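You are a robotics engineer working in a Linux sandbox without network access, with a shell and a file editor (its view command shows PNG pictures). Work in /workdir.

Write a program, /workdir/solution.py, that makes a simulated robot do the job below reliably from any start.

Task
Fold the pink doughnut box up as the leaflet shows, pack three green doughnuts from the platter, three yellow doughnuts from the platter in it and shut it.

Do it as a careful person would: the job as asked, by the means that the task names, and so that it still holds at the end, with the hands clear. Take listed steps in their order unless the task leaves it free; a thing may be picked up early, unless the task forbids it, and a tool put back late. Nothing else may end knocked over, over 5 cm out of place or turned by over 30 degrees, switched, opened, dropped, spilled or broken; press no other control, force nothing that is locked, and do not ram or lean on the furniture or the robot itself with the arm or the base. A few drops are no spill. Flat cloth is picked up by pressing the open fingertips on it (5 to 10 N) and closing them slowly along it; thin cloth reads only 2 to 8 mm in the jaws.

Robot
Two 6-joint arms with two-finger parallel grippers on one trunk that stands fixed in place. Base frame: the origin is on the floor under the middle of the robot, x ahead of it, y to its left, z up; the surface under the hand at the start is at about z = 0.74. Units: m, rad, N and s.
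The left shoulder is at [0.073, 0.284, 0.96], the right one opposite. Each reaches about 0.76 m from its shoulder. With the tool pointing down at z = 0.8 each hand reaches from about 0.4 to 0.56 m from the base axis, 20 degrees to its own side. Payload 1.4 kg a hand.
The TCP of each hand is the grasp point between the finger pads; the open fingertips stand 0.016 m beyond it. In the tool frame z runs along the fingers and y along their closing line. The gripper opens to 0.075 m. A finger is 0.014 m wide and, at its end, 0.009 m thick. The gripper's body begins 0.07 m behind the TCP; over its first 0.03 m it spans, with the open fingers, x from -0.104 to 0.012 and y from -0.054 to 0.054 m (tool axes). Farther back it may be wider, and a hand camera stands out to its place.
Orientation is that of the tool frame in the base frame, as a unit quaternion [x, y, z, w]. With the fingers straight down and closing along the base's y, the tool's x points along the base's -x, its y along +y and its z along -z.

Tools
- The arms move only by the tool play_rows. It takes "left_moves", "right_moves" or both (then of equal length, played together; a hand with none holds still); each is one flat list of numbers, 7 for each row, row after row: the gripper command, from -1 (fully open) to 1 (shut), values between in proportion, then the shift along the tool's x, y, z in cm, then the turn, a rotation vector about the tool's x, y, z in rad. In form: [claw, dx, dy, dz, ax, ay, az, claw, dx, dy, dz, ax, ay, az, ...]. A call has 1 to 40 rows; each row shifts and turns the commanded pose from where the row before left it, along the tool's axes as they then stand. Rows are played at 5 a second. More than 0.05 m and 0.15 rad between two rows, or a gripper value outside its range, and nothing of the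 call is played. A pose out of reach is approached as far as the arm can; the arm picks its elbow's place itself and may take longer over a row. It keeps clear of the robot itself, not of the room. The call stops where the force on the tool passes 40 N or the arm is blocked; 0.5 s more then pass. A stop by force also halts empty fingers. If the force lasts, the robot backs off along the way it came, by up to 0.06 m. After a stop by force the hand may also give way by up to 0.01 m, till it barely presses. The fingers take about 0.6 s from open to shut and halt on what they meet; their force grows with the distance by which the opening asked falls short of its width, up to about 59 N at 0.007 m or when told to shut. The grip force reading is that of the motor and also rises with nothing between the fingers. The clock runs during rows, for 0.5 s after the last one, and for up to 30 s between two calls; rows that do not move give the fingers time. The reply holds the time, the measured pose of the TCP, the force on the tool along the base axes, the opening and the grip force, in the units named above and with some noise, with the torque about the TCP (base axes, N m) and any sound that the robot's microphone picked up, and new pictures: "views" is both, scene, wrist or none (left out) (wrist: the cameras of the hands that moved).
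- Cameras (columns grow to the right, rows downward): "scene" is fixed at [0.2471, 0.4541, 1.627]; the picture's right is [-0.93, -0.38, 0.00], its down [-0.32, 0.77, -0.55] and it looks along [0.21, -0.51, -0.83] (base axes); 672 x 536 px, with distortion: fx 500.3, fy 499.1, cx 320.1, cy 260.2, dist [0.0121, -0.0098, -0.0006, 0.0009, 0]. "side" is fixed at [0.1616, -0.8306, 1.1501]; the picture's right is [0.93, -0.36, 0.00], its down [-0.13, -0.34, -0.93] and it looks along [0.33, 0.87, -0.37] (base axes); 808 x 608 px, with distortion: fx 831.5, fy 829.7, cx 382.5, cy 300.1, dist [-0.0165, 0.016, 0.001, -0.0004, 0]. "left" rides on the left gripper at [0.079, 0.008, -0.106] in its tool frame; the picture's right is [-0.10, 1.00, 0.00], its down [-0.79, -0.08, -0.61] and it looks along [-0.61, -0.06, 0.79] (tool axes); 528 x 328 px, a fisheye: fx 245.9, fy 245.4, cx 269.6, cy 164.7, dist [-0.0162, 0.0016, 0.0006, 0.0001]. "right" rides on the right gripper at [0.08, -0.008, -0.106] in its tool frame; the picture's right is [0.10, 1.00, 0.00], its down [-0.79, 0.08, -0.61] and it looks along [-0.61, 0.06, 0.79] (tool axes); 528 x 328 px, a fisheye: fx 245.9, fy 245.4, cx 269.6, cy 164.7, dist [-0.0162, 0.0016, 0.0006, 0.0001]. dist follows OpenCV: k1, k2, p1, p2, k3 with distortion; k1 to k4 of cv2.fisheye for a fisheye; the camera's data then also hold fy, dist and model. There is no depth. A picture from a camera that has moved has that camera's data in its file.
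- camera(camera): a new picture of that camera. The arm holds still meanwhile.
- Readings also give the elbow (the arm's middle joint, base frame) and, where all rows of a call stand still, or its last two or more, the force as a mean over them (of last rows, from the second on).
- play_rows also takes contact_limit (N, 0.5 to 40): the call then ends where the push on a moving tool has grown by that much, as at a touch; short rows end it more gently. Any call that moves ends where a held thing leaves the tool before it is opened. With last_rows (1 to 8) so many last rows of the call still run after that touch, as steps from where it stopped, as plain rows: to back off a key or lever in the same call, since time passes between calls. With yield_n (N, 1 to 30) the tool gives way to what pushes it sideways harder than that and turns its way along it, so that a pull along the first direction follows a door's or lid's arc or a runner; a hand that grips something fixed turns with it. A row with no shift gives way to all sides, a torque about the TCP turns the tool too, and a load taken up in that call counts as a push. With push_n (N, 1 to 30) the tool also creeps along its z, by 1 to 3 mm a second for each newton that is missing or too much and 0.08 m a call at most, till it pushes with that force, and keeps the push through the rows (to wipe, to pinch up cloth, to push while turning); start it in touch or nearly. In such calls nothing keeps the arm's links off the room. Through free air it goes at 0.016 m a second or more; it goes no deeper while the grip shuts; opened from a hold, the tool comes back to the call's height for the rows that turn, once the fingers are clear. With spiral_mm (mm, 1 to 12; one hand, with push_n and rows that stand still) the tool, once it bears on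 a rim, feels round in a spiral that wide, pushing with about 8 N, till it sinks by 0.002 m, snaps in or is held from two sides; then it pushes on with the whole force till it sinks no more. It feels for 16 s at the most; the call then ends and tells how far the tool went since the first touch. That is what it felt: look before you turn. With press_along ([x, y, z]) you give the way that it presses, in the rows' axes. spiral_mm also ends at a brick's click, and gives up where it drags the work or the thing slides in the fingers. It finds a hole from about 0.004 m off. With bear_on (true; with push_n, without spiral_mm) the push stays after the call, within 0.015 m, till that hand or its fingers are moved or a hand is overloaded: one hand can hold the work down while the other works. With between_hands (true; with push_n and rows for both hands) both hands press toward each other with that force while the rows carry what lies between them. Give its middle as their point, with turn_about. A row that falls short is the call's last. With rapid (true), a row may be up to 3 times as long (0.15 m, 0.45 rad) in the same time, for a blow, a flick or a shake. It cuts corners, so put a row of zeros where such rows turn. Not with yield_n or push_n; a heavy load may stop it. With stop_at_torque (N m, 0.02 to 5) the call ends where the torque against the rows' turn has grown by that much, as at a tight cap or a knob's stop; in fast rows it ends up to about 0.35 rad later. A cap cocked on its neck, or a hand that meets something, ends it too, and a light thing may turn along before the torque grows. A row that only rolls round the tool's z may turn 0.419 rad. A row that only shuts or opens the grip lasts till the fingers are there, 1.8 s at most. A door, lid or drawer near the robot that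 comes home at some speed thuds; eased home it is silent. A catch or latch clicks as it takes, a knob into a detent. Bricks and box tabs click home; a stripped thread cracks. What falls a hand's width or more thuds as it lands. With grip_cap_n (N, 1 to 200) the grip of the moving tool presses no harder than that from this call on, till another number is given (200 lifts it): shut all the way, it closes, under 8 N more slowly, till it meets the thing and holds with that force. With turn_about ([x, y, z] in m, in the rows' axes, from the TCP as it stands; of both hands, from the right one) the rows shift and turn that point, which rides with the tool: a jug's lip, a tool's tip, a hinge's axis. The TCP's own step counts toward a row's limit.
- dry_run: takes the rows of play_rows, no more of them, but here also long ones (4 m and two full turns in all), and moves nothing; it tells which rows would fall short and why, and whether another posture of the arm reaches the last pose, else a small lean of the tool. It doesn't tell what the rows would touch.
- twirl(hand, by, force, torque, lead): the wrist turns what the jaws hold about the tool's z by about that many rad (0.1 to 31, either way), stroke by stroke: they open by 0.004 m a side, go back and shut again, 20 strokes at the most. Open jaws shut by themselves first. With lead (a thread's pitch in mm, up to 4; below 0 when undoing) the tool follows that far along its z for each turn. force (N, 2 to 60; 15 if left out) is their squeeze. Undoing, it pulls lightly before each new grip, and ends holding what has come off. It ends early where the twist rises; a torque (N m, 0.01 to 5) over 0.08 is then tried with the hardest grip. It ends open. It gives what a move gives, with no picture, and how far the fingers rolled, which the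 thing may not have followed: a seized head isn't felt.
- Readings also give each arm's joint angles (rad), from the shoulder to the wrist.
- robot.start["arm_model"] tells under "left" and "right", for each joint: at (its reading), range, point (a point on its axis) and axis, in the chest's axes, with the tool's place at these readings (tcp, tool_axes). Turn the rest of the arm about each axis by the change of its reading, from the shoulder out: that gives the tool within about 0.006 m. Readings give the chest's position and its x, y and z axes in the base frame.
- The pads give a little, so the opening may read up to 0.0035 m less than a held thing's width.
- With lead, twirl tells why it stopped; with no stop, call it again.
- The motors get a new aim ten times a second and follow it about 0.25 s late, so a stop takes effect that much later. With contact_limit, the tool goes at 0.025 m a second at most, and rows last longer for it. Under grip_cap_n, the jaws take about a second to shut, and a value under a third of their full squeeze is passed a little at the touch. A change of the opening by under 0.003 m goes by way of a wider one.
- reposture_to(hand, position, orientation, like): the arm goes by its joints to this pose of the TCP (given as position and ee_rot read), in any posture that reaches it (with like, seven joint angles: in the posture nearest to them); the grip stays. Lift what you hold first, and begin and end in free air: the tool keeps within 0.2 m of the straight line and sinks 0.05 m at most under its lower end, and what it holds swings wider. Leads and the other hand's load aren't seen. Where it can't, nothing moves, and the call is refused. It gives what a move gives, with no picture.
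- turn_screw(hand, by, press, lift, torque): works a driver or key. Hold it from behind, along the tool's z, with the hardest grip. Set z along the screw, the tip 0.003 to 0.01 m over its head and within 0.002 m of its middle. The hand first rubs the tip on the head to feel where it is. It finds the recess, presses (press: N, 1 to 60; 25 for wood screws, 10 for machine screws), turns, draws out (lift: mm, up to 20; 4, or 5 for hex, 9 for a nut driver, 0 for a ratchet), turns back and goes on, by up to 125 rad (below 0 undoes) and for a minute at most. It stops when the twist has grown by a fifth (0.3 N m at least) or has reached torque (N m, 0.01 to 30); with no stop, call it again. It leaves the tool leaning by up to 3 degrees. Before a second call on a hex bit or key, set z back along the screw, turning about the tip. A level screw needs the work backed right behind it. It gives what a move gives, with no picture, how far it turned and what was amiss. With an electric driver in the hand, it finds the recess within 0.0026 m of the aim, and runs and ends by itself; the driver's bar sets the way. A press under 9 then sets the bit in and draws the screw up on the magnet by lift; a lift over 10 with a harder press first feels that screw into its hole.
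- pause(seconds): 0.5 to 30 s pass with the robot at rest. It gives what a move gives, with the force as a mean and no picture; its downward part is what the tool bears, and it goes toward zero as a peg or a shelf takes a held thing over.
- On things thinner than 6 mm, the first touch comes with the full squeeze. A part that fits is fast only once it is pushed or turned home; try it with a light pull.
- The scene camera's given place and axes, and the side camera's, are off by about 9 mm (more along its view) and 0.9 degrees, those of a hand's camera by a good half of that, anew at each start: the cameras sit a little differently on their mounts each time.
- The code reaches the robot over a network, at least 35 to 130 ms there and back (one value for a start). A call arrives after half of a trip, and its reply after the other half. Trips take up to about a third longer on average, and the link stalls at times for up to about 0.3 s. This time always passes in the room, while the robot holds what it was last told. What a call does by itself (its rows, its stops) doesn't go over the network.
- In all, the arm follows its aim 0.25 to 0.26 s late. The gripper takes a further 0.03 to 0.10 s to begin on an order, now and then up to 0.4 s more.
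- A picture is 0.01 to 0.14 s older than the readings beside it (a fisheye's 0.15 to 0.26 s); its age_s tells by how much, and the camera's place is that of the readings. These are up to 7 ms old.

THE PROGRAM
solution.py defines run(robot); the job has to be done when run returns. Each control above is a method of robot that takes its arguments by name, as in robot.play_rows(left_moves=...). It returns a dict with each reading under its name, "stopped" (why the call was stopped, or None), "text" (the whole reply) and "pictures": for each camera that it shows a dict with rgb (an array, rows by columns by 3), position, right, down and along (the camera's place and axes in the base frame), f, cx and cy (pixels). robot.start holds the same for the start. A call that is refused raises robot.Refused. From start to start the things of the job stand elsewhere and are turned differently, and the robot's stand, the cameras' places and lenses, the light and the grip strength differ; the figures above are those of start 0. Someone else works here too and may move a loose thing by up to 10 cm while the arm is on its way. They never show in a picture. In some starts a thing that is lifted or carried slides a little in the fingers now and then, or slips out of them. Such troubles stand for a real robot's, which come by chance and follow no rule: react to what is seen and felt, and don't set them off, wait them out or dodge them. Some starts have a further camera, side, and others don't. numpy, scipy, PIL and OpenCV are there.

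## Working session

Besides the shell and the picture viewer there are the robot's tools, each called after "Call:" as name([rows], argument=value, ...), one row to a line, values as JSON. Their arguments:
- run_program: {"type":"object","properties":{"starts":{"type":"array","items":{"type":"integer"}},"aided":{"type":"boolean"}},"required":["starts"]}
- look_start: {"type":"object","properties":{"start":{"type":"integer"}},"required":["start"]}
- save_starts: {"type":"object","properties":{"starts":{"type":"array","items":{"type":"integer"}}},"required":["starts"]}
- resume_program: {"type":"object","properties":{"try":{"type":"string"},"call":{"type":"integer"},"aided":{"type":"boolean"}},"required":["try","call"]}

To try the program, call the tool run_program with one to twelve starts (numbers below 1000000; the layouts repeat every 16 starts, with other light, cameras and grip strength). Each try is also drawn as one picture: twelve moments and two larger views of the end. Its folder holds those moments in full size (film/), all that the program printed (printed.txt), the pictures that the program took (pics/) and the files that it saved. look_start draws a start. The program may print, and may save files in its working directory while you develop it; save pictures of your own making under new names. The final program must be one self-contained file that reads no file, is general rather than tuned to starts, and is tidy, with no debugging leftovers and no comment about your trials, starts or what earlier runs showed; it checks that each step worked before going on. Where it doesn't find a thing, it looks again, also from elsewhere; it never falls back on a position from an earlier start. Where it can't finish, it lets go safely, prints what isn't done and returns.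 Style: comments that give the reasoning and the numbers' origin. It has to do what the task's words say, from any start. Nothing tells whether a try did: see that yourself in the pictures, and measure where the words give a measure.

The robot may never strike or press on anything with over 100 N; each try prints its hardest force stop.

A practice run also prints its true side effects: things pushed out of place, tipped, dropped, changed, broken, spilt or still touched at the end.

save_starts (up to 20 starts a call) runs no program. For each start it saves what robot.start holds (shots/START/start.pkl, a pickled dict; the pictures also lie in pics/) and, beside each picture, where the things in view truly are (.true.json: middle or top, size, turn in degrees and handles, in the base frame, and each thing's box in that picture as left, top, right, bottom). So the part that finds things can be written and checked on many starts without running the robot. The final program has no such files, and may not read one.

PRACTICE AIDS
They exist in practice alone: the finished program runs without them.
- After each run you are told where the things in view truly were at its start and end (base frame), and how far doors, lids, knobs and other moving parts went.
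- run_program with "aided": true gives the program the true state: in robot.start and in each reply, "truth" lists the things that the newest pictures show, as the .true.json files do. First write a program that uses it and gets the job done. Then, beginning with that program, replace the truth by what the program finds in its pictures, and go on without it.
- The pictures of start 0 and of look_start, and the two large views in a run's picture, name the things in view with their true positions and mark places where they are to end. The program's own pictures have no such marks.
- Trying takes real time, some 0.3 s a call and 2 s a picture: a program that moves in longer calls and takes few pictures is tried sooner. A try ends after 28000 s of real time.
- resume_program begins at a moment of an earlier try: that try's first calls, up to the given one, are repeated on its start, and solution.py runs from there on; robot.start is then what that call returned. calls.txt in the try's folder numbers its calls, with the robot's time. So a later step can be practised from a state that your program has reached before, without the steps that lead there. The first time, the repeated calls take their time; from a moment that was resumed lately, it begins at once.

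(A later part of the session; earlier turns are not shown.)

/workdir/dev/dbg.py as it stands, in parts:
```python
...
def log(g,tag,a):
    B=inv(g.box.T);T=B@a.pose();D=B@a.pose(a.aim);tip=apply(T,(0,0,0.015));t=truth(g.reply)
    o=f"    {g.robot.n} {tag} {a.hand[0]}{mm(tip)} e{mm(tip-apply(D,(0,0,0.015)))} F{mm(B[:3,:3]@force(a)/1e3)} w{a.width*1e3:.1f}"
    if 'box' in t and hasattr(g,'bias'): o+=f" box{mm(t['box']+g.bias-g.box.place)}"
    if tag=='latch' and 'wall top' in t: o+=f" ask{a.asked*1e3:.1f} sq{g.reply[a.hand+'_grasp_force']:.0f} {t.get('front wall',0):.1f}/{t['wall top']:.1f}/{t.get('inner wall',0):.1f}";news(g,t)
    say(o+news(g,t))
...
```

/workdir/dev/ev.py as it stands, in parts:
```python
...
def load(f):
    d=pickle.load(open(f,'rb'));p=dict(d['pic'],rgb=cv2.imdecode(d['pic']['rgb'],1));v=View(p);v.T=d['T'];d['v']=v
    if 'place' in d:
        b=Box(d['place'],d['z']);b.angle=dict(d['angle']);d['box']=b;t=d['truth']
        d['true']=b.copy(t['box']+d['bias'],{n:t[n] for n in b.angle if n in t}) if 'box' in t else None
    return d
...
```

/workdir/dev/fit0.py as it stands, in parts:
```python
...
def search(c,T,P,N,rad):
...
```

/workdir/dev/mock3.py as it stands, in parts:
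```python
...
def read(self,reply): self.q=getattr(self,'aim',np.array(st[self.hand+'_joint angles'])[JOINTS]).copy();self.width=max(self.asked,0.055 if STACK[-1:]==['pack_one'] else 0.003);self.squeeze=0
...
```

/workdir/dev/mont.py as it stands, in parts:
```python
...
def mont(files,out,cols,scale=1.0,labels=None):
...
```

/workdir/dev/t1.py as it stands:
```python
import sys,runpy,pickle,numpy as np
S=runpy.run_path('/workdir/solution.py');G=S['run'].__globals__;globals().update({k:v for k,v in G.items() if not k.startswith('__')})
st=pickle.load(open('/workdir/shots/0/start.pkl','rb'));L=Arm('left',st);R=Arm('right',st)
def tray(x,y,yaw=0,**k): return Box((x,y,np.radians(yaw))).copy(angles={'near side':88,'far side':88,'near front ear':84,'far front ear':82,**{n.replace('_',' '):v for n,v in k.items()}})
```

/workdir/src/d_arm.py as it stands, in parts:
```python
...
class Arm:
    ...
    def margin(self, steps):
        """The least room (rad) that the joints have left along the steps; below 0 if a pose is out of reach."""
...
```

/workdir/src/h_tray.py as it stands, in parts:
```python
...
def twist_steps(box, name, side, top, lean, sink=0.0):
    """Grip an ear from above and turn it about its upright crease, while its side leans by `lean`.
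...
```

```bash
cd /workdir && python3 - <<'E'
import pickle,glob,re
for r in ['081_start101','082_start97','082_start99']+[f'085_start{s}' for s in (114,123,118,127,120,126)]:
    n=int(re.search(r'DONE 8 pack call (\d+)',open(f'runs/{r}/log.txt').read()).group(1));t={}
    for f in sorted(glob.glob(f'runs/{r}/look*.pkl')):
        if int(f[-7:-4])<=n+1:
            d=pickle.load(open(f,'rb'));t.update(d['truth'])
    print(r,{k[:7]:t.get(k) for k in('near wing','far wing','near side','far side','near back ear','far back ear','back wall','lid','lid flap')},((d['place']-d['bias'])*0).sum(),(d['bias']*1e3).round(0))
E
```

```text
081_start101 {'near wi': 82.4, 'far win': 83.3, 'near si': 89.1, 'far sid': 88.7, 'near ba': 84.6, 'far bac': 84.0, 'back wa': 36.4, 'lid': -0.0, 'lid fla': 77.0} 0.0 [-11.   0.   5.]
082_start97 {'near wi': 82.4, 'far win': 83.0, 'near si': 88.8, 'far sid': 88.7, 'near ba': 84.3, 'far bac': 84.2, 'back wa': 37.5, 'lid': 2.6, 'lid fla': 77.1} 0.0 [-8. -6. -4.]
082_start99 {'near wi': 81.6, 'far win': 82.6, 'near si': 88.6, 'far sid': 88.6, 'near ba': 83.9, 'far bac': 83.8, 'back wa': 35.7, 'lid': -0.0, 'lid fla': 76.7} 0.0 [ -3. -13. -33.]
085_start114 {'near wi': 82.6, 'far win': 83.0, 'near si': 89.0, 'far sid': 88.8, 'near ba': 83.8, 'far bac': 83.3, 'back wa': 32.2, 'lid': 9.5, 'lid fla': 76.5} 0.0 [-3. 11. 43.]
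085_start123 {'near wi': 82.4, 'far win': 83.3, 'near si': 88.7, 'far sid': 88.8, 'near ba': 84.4, 'far bac': 84.5, 'back wa': 39.1, 'lid': 2.4, 'lid fla': 76.5} 0.0 [-14.   1.  15.]
085_start118 {'near wi': 82.4, 'far win': 81.4, 'near si': 88.7, 'far sid': 88.7, 'near ba': 84.7, 'far bac': 83.8, 'back wa': 35.7, 'lid': 5.8, 'lid fla': 76.6} 0.0 [-24.   4.  17.]
085_start127 {'near wi': 82.0, 'far win': 82.9, 'near si': 89.3, 'far sid': 88.7, 'near ba': 84.8, 'far bac': 83.9, 'back wa': 36.0, 'lid': 4.9, 'lid fla': 76.6} 0.0 [-0. 10. 24.]
085_start120 {'near wi': 81.0, 'far win': 83.0, 'near si': 89.5, 'far sid': 88.7, 'near ba': 85.3, 'far bac': 84.2, 'back wa': 37.8, 'lid': -0.1, 'lid fla': 76.8} 0.0 [-7. -2. -0.]
085_start126 {'near wi': 81.9, 'far win': 83.0, 'near si': 89.5, 'far sid': 88.7, 'near ba': 85.1, 'far bac': 84.2, 'back wa': 37.3, 'lid': -0.0, 'lid fla': 76.5} 0.0 [  3.  -8. -10.]
```

```bash
cd /workdir && for e in nfe ffe nbe fbe; do echo $e; grep -hE " twist $e" runs/08[1235]_*/log.txt | sed -E 's/.*twist //' | cut -c1-60 | tr '\n' ';' | sed -E 's/at\[//g;s/ +/ /g' ; echo; done; sed -n '80,90p' runs/085_start112/calls.txt
```

```text
nfe
nfe>89 399,279,15] nfe=85;nfe>88 404,284,12] nfe=84 ns=86;nfe>88 406,279,8] nfe=85 ns=86;nfe>88 404,280,42] nfe=84 ns=85;nfe>89 399,300,42] nfe=84;nfe>87 399,281,27] nfe=84;nfe>87 404,282,55] nfe=83 ns=85;nfe>88 412,283,30] nfe=84;nfe>89 385,284,80] nfe=83;nfe>86 393,283,64] nfe=83;nfe>87 397,285,49] nfe=84 ns=85;nfe>88 387,289,82] nfe=83;nfe>89 388,285,61] nfe=84;nfe>86 395,289,80] nfe=83 ns=86;nfe>90 400,282,58] nfe=84;nfe>89 430,282,-3] nfe=85;nfe>88 398,282,62] nfe=83 ns=86;nfe>87 392,287,90] nfe=83;nfe>88 395,301,51] nfe=84;nfe>86 374,286,107] nfe=82 ns=84;nfe>88 408,281,13] nfe=85;nfe>88 397,284,53] nfe=84 ns=86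;nfe>85 411,282,99] nfe=82;
ffe
ffe>82 369,296,-69] ffe=80 fs=82;ffe>82 368,299,-99] ffe=80 fs=86;ffe>81 368,295,-91] ffe=78;ffe>80 364,299,-100] ffe=78 fs=82;ffe>83 372,311,-68] ffe=80 fs=87;ffe>83 368,288,-35] ffe=82 fs=86;ffe>83 368,294,-55] ffe=81 fs=87;ffe>82 364,290,-40] ffe=82 fs=88;ffe>80 371,308,-148] ffe=77 fs=85;ffe>82 368,292,-63] ffe=80 fs=86;ffe>82 367,294,-64] ffe=80 fs=87;ffe>81 381,302,-164] ffe=78;ffe>83 373,295,-68] ffe=81 fs=87;ffe>82 370,295,-72] ffe=80 fs=88;ffe>82 369,297,-87] ffe=79 fs=85;ffe>85 Failed 365,289,-9] ffe=91 fs=75;ffe>83 371,293,-46] ffe=81 fs=86;ffe>80 377,305,-166] ffe=77 fs=88;ffe>82 364,319,-82] ffe=80 fs=83;ffe>83 365,293,-45] ffe=81 fs=85;ffe>84 362,289,-20] ffe=82 fs=84;ffe>83 364,291,-37] ffe=81 fs=84;ffe>83 370,293,-56] ffe=80 fs=86;
nbe
nbe>84 401,168,-24] nbe=84;nbe>83 400,169,-39] nbe=84;nbe>84 404,168,-23] nbe=84;nbe>83 401,166,-20] nbe=84 ns=90;nbe>84 401,168,-3] nbe=85 ns=89;nbe>84 399,194,-23] nbe=84 ns=90;nbe>83 385,168,-37] nbe=83;nbe>85 403,169,12] nbe=85;nbe>84 403,167,-3] nbe=84;nbe>85 420,173,-14] nbe=84;
fbe
fbe>80 400,164,-7] fbe=80 fs=89;fbe>80 396,166,-26] fbe=80;fbe>81 402,164,-3] fbe=80;fbe>80 401,162,8] fbe=80;fbe>79 402,162,29] fbe=80 fs=89;fbe>80 398,192,-18] fbe=80;fbe>81 384,166,-30] fbe=81 fs=89;fbe>81 403,166,27] fbe=80;fbe>81 403,162,5] fbe=80;fbe>81 408,169,15] fbe=80;
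80 337.2 s play_rows
81 339.4 s play_rows
82 342.1 s play_rows
83 350.9 s play_rows
84 355.1 s play_rows
85 364.0 s play_rows
86 366.5 s play_rows
87 371.6 s play_rows
88 381.3 s play_rows
89 391.6 s play_rows
90 402.1 s play_rows
```

```bash
cd /workdir && ls runs/085_start112/film; python3 - <<'E'
import sys,glob,pickle,cv2;sys.path.insert(0,'dev');from mont import mont
f=sorted(glob.glob('runs/085_start112/film/*.png'))[-4:-1]
for n in (82,83,87):
    d=pickle.load(open(f'runs/085_start112/look{n:03d}.pkl','rb'));f.append(cv2.imdecode(d['pic']['rgb'],1)[...,::-1]);print(n,{k:v for k,v in d['truth'].items() if k!='nuts'},d['bias'])
f=[cv2.resize(cv2.imread(x),(528,396)) if isinstance(x,str) else x for x in f]
mont(f,'view/a.png',3,1)
E
```

```text
00_0s.png
01_19s.png
02_52s.png
03_71s.png
04_91s.png
05_116s.png
06_162s.png
07_193s.png
08_230s.png
09_277s.png
10_351s.png
11_412s.png
82 {'box': array([0.35      , 0.296     , 0.01745329]), 'far side': 89.2, 'far front ear': -19.3, 'far back ear': -19.8, 'front wall': 0.6, 'back wall': 0.0, 'wall top': -0.0, 'inner wall': -0.0, 'near front ear': 85.1} [ 0.00762339 -0.0083805  -0.01059389]
83 {'box': array([0.35      , 0.296     , 0.01745329]), 'far front ear': -19.3, 'far side': 89.2, 'front wall': 0.6, 'wall top': -0.0, 'inner wall': -0.0, 'near front ear': 85.1, 'far back ear': -19.8, 'near side': 88.7} [ 0.00762339 -0.0083805  -0.01059389]
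87 {'box': array([0.337     , 0.239     , 0.54105207]), 'far front ear': 90.7, 'far side': 74.8, 'front wall': 0.8, 'wall top': 0.0, 'inner wall': 0.0, 'near front ear': 84.8, 'far back ear': -19.8, 'back wall': 0.1} [ 0.00762339 -0.0083805  -0.01059389]
```

View /workdir/view/a.png

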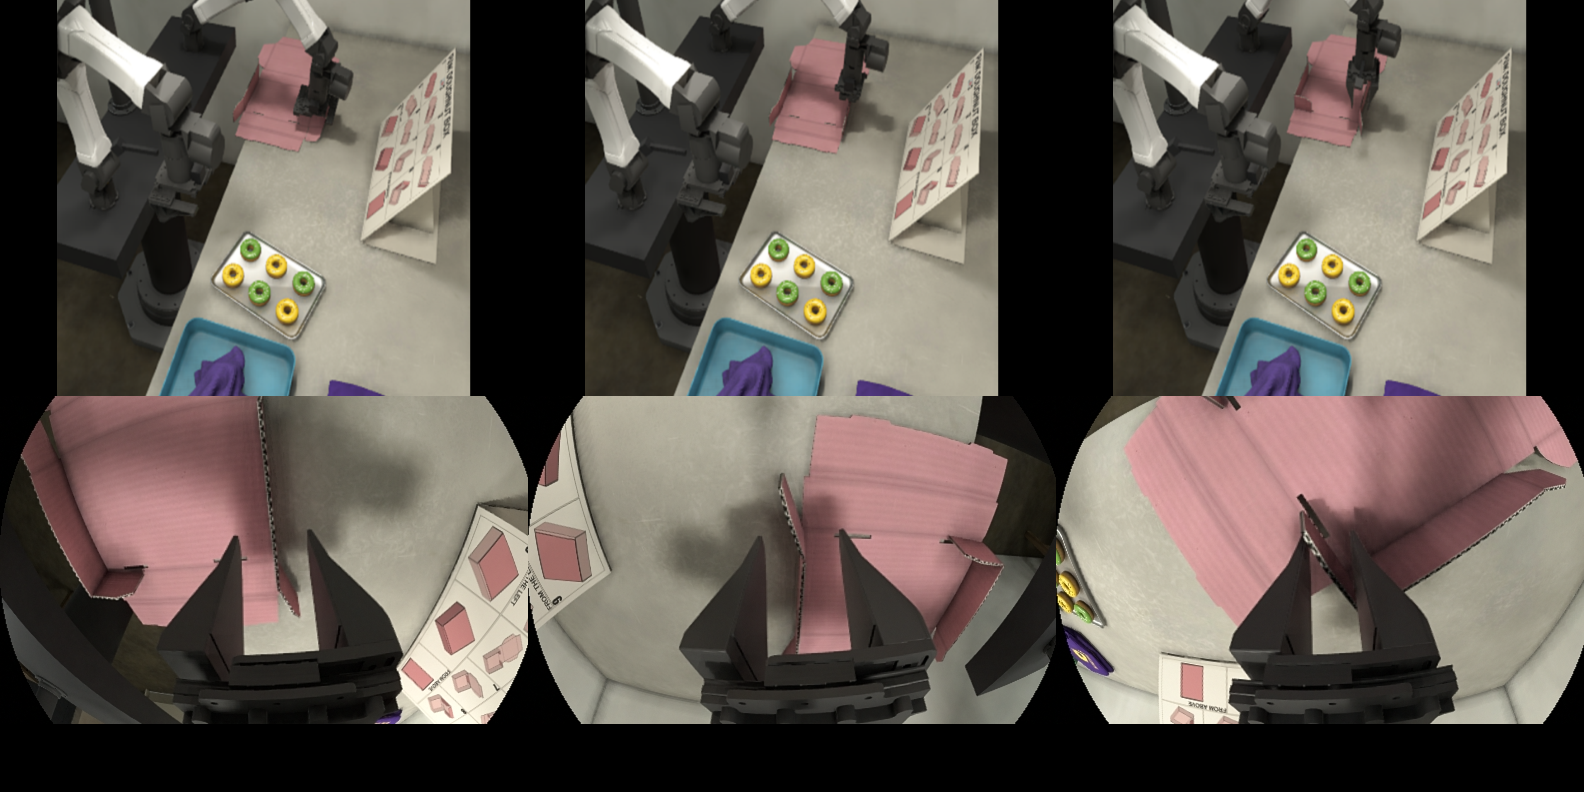

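```bash
cd /workdir && cat > /tmp/a.py <<'E'
exec(open('/workdir/dev/t1.py').read())
def m(b,lean):
    def p(s):
        t=twist_steps(b,'far front ear',s,146,lean);return t[0][1:2]+t[1][::-5][::-1]
    return max(L.margin(p(s)) for s in (1,-1))
for yaw in (0,-15,-30):
  print('yaw',yaw)
  for y in (0.29,0.35):
    print(y,[ '/'.join('%.2f'%m(tray(x,y,yaw,far_front_ear=-15),l) for l in(79,82,85,88)) for x in (0.365,0.385,0.405,0.425)])
E
python3 /tmp/a.py
```

```text
yaw 0
0.29 ['0.15/0.15/0.15/0.15', '0.16/0.16/0.16/0.16', '0.17/0.17/0.17/0.17', '-0.01/0.17/0.18/0.18']
0.35 ['0.25/0.25/0.25/0.25', '0.25/0.25/0.25/0.25', '0.24/0.25/0.25/0.25', '-0.00/0.23/0.25/0.25']
yaw -15
0.29 ['0.25/0.25/0.25/0.25', '0.25/0.25/0.25/0.25', '0.25/0.25/0.25/0.25', '0.16/0.25/0.25/0.25']
0.35 ['0.25/0.25/0.25/0.25', '0.25/0.25/0.25/0.25', '0.25/0.25/0.25/0.25', '0.25/0.25/0.25/0.25']
yaw -30
0.29 ['0.25/0.25/0.25/0.25', '0.25/0.25/0.25/0.25', '0.25/0.25/0.25/0.25', '0.25/0.25/0.25/0.25']
0.35 ['0.25/0.25/0.25/0.25', '0.25/0.25/0.25/0.25', '0.25/0.25/0.25/0.25', '0.25/0.25/0.25/0.25']
```

```bash
cd /workdir && sed -n '/DONE 7/,$p' runs/085_start125/log.txt | cut -c1-200 | tail -42; echo; sed -n '/DONE 7/,/DONE 8/p' runs/085_start120/log.txt | cut -c1-220 | sed -n '12,26p'
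```

```text
  270 pack_one  at[376,138,-22]
    nuts 277 6 in g[-68,-30] y[-61,29] g[60,34] y[62,-21] true g[61,32,14] g[-67,-29,14] y[-60,32,14] y[63,-22,14]
  TXT 278 right hand out of reach, approached as far as the arm can: row 2 (row 2: the arm would meet the robot's body; short by 0.008 m and 0.0 rad)
    278 pack_one r[-102,-247,61] e[0,0,0] F[0,0,0] w69.8 box[-3,-4,-9]
    nuts 280 6 in g[-68,-30] y[-61,29] g[60,34] y[62,-21] true g[61,32,14] g[-67,-29,14] y[-60,32,14] y[63,-22,14]
  275 pack_one  at[376,138,-22]
    nuts 282 6 in g[-68,-30] y[-61,29] g[60,34] y[62,-21] true g[61,32,14] g[-67,-29,14] y[-60,32,14] y[63,-22,14]
  TXT 283 right hand out of reach, approached as far as the arm can: row 2 (row 2: the arm would meet the robot's body; short by 0.005 m and 0.0 rad)
    283 pack_one r[-101,-247,59] e[0,0,0] F[0,0,0] w69.8 box[-3,-4,-9]
    nuts 285 6 in g[-68,-30] y[-61,29] g[60,34] y[62,-21] true g[61,32,14] g[-67,-29,14] y[-60,32,14] y[63,-22,14]
  280 pack_one  at[376,138,-22]
    nuts 287 6 in g[-68,-30] y[-61,29] g[60,34] y[62,-21] true g[61,32,14] g[-67,-29,14] y[-60,32,14] y[63,-22,14]
  TXT 288 right hand out of reach, approached as far as the arm can: row 2 (row 2: the arm would meet the robot's body; short by 0.007 m and 0.0 rad)
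    288 pack_one r[-103,-247,60] e[0,0,0] F[0,0,0] w69.7 box[-3,-4,-9]
    nuts 290 6 in g[-68,-30] y[-61,29] g[60,34] y[62,-21] true g[61,32,14] g[-67,-29,14] y[-60,32,14] y[63,-22,14]
  285 pack_one  at[376,138,-22]
    nuts 292 6 in g[-68,-30] y[-61,29] g[60,34] y[62,-21] true g[61,32,14] g[-67,-29,14] y[-60,32,14] y[63,-22,14]
  TXT 293 right hand out of reach, approached as far as the arm can: row 2 (row 2: the arm would meet the robot's body; short by 0.009 m and 0.0 rad)
    293 pack_one r[-101,-247,61] e[0,0,0] F[0,0,0] w70.3 box[-3,-4,-9]
    nuts 295 6 in g[-68,-30] y[-61,29] g[60,34] y[62,-21] true g[61,32,14] g[-67,-29,14] y[-60,32,14] y[63,-22,14]
  290 pack_one  at[376,138,-22]
    nuts 297 6 in g[-68,-30] y[-61,29] g[60,34] y[62,-21] true g[61,32,14] g[-67,-29,14] y[-60,32,14] y[63,-22,14]
  TXT 298 right hand out of reach, approached as far as the arm can: row 2 (row 2: the arm would meet the robot's body; short by 0.007 m and 0.0 rad)
    298 pack_one r[-104,-247,60] e[0,0,0] F[0,0,0] w69.9 box[-3,-4,-9]
    nuts 300 6 in g[-68,-30] y[-61,29] g[60,34] y[62,-21] true g[61,32,14] g[-67,-29,14] y[-60,32,14] y[63,-22,14]
  295 pack_one  at[376,138,-22]
    nuts 302 6 in g[-68,-30] y[-61,29] g[60,34] y[62,-21] true g[61,32,14] g[-67,-29,14] y[-60,32,14] y[63,-22,14]
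  TXT 303 right hand out of reach, approached as far as the arm can: row 2 (row 2: the arm would meet the robot's body; short by 0.008 m and 0.0 rad)
    303 pack_one r[-100,-246,60] e[0,0,0] F[0,0,0] w70.1 box[-3,-4,-9]
    nuts 305 6 in g[-68,-30] y[-61,29] g[60,34] y[62,-21] true g[61,32,14] g[-67,-29,14] y[-60,32,14] y[63,-22,14]
  300 pack_one  at[376,138,-22]
    nuts 307 6 in g[-68,-30] y[-61,29] g[60,34] y[62,-21] true g[61,32,14] g[-67,-29,14] y[-60,32,14] y[63,-22,14]
  TXT 308 right hand out of reach, approached as far as the arm can: row 2 (row 2: the arm would meet the robot's body; short by 0.009 m and 0.0 rad)
    308 pack_one r[-103,-247,61] e[0,0,0] F[0,0,0] w70.0 box[-3,-4,-9]
    nuts 310 6 in g[-68,-30] y[-61,29] g[60,34] y[62,-21] true g[61,32,14] g[-67,-29,14] y[-60,32,14] y[63,-22,14]
  305 pack_one  at[376,138,-22]
    nuts 312 6 in g[-68,-30] y[-61,29] g[60,34] y[62,-21] true g[61,32,14] g[-67,-29,14] y[-60,32,14] y[63,-22,14]
  TXT 313 right hand out of reach, approached as far as the arm can: row 2 (row 2: the arm would meet the robot's body; short by 0.008 m and 0.0 rad)
    313 pack_one r[-103,-246,61] e[0,0,0] F[0,0,0] w70.1 box[-3,-4,-9]
    nuts 315 6 in g[-68,-30] y[-61,29] g[60,34] y[62,-21] true g[61,32,14] g[-67,-29,14] y[-60,32,14] y[63,-22,14]
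  310 pack_one  at[376,138,-22]
FAILED 8 packing the doughnuts Failed('not all doughnuts are in the box') 

  217 pack_one  at[370,210,-27]
    nuts 228 6 in g[64,-32] y[-53,28] y[69,31] true g[61,-26,14] y[63,34,14] y[-59,31,14]
    look 233 0.49 off[-3,5,8] nbe77/85
    nuts 238 6 in g[67,-16] g[-70,-23] y[-55,40] y[69,44] true g[60,-27,14] g[-75,-34,14] y[62,33,14] y[-60,30,14]
  227 pack_one  at[378,204,-32]
    nuts 240 6 in g[67,-16] g[-70,-23] y[-55,40] y[69,44] true g[60,-27,14] g[-75,-34,14] y[62,33,14] y[-60,30,14]
    nuts 245 6 in g[67,-16] g[-70,-23] y[-55,40] y[69,44] true g[60,-27,14] g[-75,-34,14] y[62,33,14] y[-60,30,14]
  238 pack_one  at[378,204,-32]
    nuts 246 6 in g[67,-16] g[-70,-23] y[-55,40] y[69,44] true g[60,-27,14] g[-75,-34,14] y[62,33,14] y[-60,30,14]
    nuts 255 6 in g[60,-25] g[-75,-31] y[-59,33] y[62,35] y[3,37] true g[60,-27,14] g[-75,-34,14] y[62,33,14] y[-60,30,14] y[3,35,14]
  245 pack_one  at[383,206,-14]
    nuts 257 6 in g[60,-25] g[-75,-31] y[-59,33] y[62,35] y[3,37] true g[60,-27,14] g[-75,-34,14] y[62,33,14] y[-60,30,14] y[3,35,14]
    nuts 266 6 in g[68,-27] g[9,-19] y[-57,30] y[6,36] y[68,36] g[-74,-37] true g[61,-26,14] g[-76,-31,14] g[4,-18,14] y[61,34,14] y[-60,31,14] y[2,37,14]
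  255 pack_one  at[383,211,-29]
DONE 8 pack call 266 t1058 cpu209
```

```bash
cd /workdir && sed -n '/DONE 7/,/DONE 8/p' runs/085_start118/log.txt | cut -c1-200; grep -c Again runs/085*/log.txt; grep -h Again runs/08[1235]*/log.txt | grep -v pack_one | cut -c1-100
```

```text
DONE 7 fold_back call 277 t1077 cpu195
  TXT 279 left hand out of reach, approached as far as the arm can: row 17 (row 17: joint 4 at its end (1 is at the shoulder); short by 0.009 m and 0.035 rad)
    nuts 279 6 in true
  277 pack_one  Again at[374,147,12]
    nuts 281 6 in true
  279 pack_one  Again at[374,147,12]
    nuts 282 8 in true
    nuts 291 8 in g[60,35] true g[56,31,14]
  281 pack_one  at[370,150,-23] fbe=85 fs=89
    nuts 293 7 in g[60,35] true g[56,31,14]
  291 pack_one  Again at[370,150,-23]
    nuts 294 7 in g[60,35] true g[56,31,14]
    nuts 303 7 in y[-69,38] g[59,28] true g[58,31,14] y[-60,36,14]
  293 pack_one  at[372,156,-21] bw=37
    nuts 304 7 in y[-69,38] g[59,28] true g[58,31,14] y[-60,36,14]
    nuts 313 7 in g[60,30] y[66,-25] y[-58,34] true g[57,31,14] y[-61,38,14] y[62,-23,14]
  303 pack_one  at[364,156,-3]
    nuts 314 6 in g[60,30] y[66,-25] y[-58,34] true g[57,31,14] y[-61,38,14] y[62,-23,14]
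  313 pack_one  Again at[364,156,-3]
    nuts 315 6 in g[60,30] y[66,-25] y[-58,34] true g[57,31,14] y[-61,38,14] y[62,-23,14]
    nuts 324 6 in g[-66,-35] g[57,29] y[-60,35] y[58,-21] true g[58,31,14] g[-66,-31,14] y[-60,37,14] y[63,-24,14]
  314 pack_one  at[369,151,-3]
    nuts 325 6 in g[-66,-35] g[57,29] y[-60,35] y[58,-21] true g[58,31,14] g[-66,-31,14] y[-60,37,14] y[63,-24,14]
    nuts 334 6 in g[-6,-29] g[59,25] y[58,-29] g[-66,-32] y[-58,38] true g[58,32,14] g[-66,-31,14] g[-4,-24,14] y[-59,38,14] y[64,-23,14]
  324 pack_one  at[368,150,22]
    nuts 335 6 in g[-6,-29] g[59,25] y[58,-29] g[-66,-32] y[-58,38] true g[58,32,14] g[-66,-31,14] g[-4,-24,14] y[-59,38,14] y[64,-23,14]
    nuts 344 6 in g[62,32] g[0,-26] y[67,-22] y[0,42] y[-56,39] g[-61,-32] true g[58,32,14] g[-66,-31,14] g[-5,-26,14] y[-59,38,14] y[64,-23,14] y[-2,42,14]
  334 pack_one  at[365,146,-30] lid=6
DONE 8 pack call 344 t1315 cpu267
runs/085_start112/log.txt:0
runs/085_start114/log.txt:0
runs/085_start118/log.txt:4
runs/085_start120/log.txt:0
runs/085_start123/log.txt:0
runs/085_start125/log.txt:0
runs/085_start126/log.txt:0
runs/085_start127/log.txt:0
  114 seat  Again at[318,264,6] iw=64 wt=53 nfe=86 fw=52 ffe=87
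```

```bash
cd /workdir && python3 - <<'E'
import pickle,glob,numpy as np,sys,cv2
np.set_printoptions(precision=3,suppress=True)
for k in (0,7,8):
    d=pickle.load(open(f'runs/085_start118/state{k}.pkl','rb'));print(k,[(n['colour'][0],n['place'][:2],round(n['match'],2)) for n in d['nuts']])
sys.path.insert(0,'dev');from mont import mont
f=sorted(glob.glob('runs/085_start118/nuts*.pkl'));print(f[:8]);ims=[]
for x in f[:6]:
    d=pickle.load(open(x,'rb'));ims.append(cv2.imdecode(d['pic']['rgb'],1)[...,::-1]);print(x[-7:-4],d['T'][:3,3],[(c,p[:2]) for c,p,_ in d['truth']])
mont(ims,'view/a.png',3,0.8,[x[-7:-4] for x in f[:6]])
E
head -12 runs/085_start118/log.txt | cut -c1-150
```

```text
0 [('g', array([ 0.445, -0.038]), 0.97), ('g', array([ 0.29 , -0.052]), 0.95), ('g', array([ 0.374, -0.122]), 0.93), ('y', array([ 0.367, -0.046]), 0.99), ('y', array([ 0.298, -0.13 ]), 0.98), ('y', array([ 0.451, -0.114]), 0.85)]
7 [('g', array([ 0.445, -0.038]), 0.97), ('g', array([ 0.29 , -0.052]), 0.95), ('g', array([ 0.374, -0.122]), 0.93), ('y', array([ 0.367, -0.046]), 0.99), ('y', array([ 0.298, -0.13 ]), 0.98), ('y', array([ 0.451, -0.114]), 0.85)]
8 [('g', array([0.427, 0.176]), 0.96), ('g', array([0.364, 0.12 ]), 0.81), ('y', array([0.431, 0.122]), 0.89), ('y', array([0.366, 0.188]), 0.88), ('y', array([0.309, 0.187]), 0.68), ('g', array([0.303, 0.116]), 0.9)]
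['runs/085_start118/nuts015.pkl', 'runs/085_start118/nuts279.pkl', 'runs/085_start118/nuts281.pkl', 'runs/085_start118/nuts282.pkl', 'runs/085_start118/nuts291.pkl', 'runs/085_start118/nuts293.pkl', 'runs/085_start118/nuts294.pkl', 'runs/085_start118/nuts303.pkl']
015 [ 0.387 -0.136  1.069] [('g', array([ 0.388, -0.13 ])), ('g', array([ 0.305, -0.057])), ('g', array([ 0.46 , -0.046])), ('y', array([ 0.383, -0.052])), ('y', array([ 0.31 , -0.135])), ('y', array([ 0.466, -0.124]))]
279 [0.456 0.001 1.019] [('g', array([ 0.388, -0.13 ])), ('g', array([ 0.305, -0.057])), ('g', array([ 0.46 , -0.046])), ('y', array([ 0.383, -0.052])), ('y', array([ 0.31 , -0.135])), ('y', array([ 0.466, -0.124]))]
281 [ 0.38  -0.029  0.903] [('g', array([ 0.388, -0.13 ])), ('g', array([ 0.305, -0.057])), ('g', array([ 0.46 , -0.046])), ('y', array([ 0.383, -0.052])), ('y', array([ 0.31 , -0.135])), ('y', array([ 0.466, -0.124]))]
282 [0.54  0.025 0.909] [('g', array([ 0.388, -0.13 ])), ('g', array([ 0.305, -0.057])), ('g', array([ 0.46 , -0.046])), ('y', array([ 0.383, -0.052])), ('y', array([ 0.31 , -0.135])), ('y', array([ 0.466, -0.124]))]
291 [0.337 0.134 0.915] [('g', array([0.453, 0.177])), ('g', array([ 0.305, -0.057])), ('y', array([ 0.383, -0.052])), ('y', array([ 0.31 , -0.135])), ('y', array([ 0.466, -0.124])), ('g', array([ 0.388, -0.13 ]))]
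293 [ 0.385 -0.028  0.888] [('g', array([0.453, 0.177])), ('g', array([ 0.305, -0.057])), ('y', array([ 0.383, -0.052])), ('y', array([ 0.31 , -0.135])), ('y', array([ 0.466, -0.124])), ('g', array([ 0.388, -0.13 ]))]
  room 0.178/0.178 0.564/0.564 misfits [1.  0.8 0.6 0.8 1.1 0.8 0.9 0.4 0.3 0.9 0.3] z0.7408
    nuts 15 6 in true
DONE 0 prepare call 16 t75 cpu21
  16 slide  at[396,336,137]
    look 26 0.65 ns4/0 dns=3
  19 pinch ns>4 at[384,334,115]
  26 slide  at[397,336,118]
  29 pinch ns>1 at[383,336,95]
  36 slide  at[396,335,97]
  39 pinch ns>2 at[381,333,95] ns=3
  46 slide  at[399,332,85]
    look 56 0.95 ns11/16 dns=3
```

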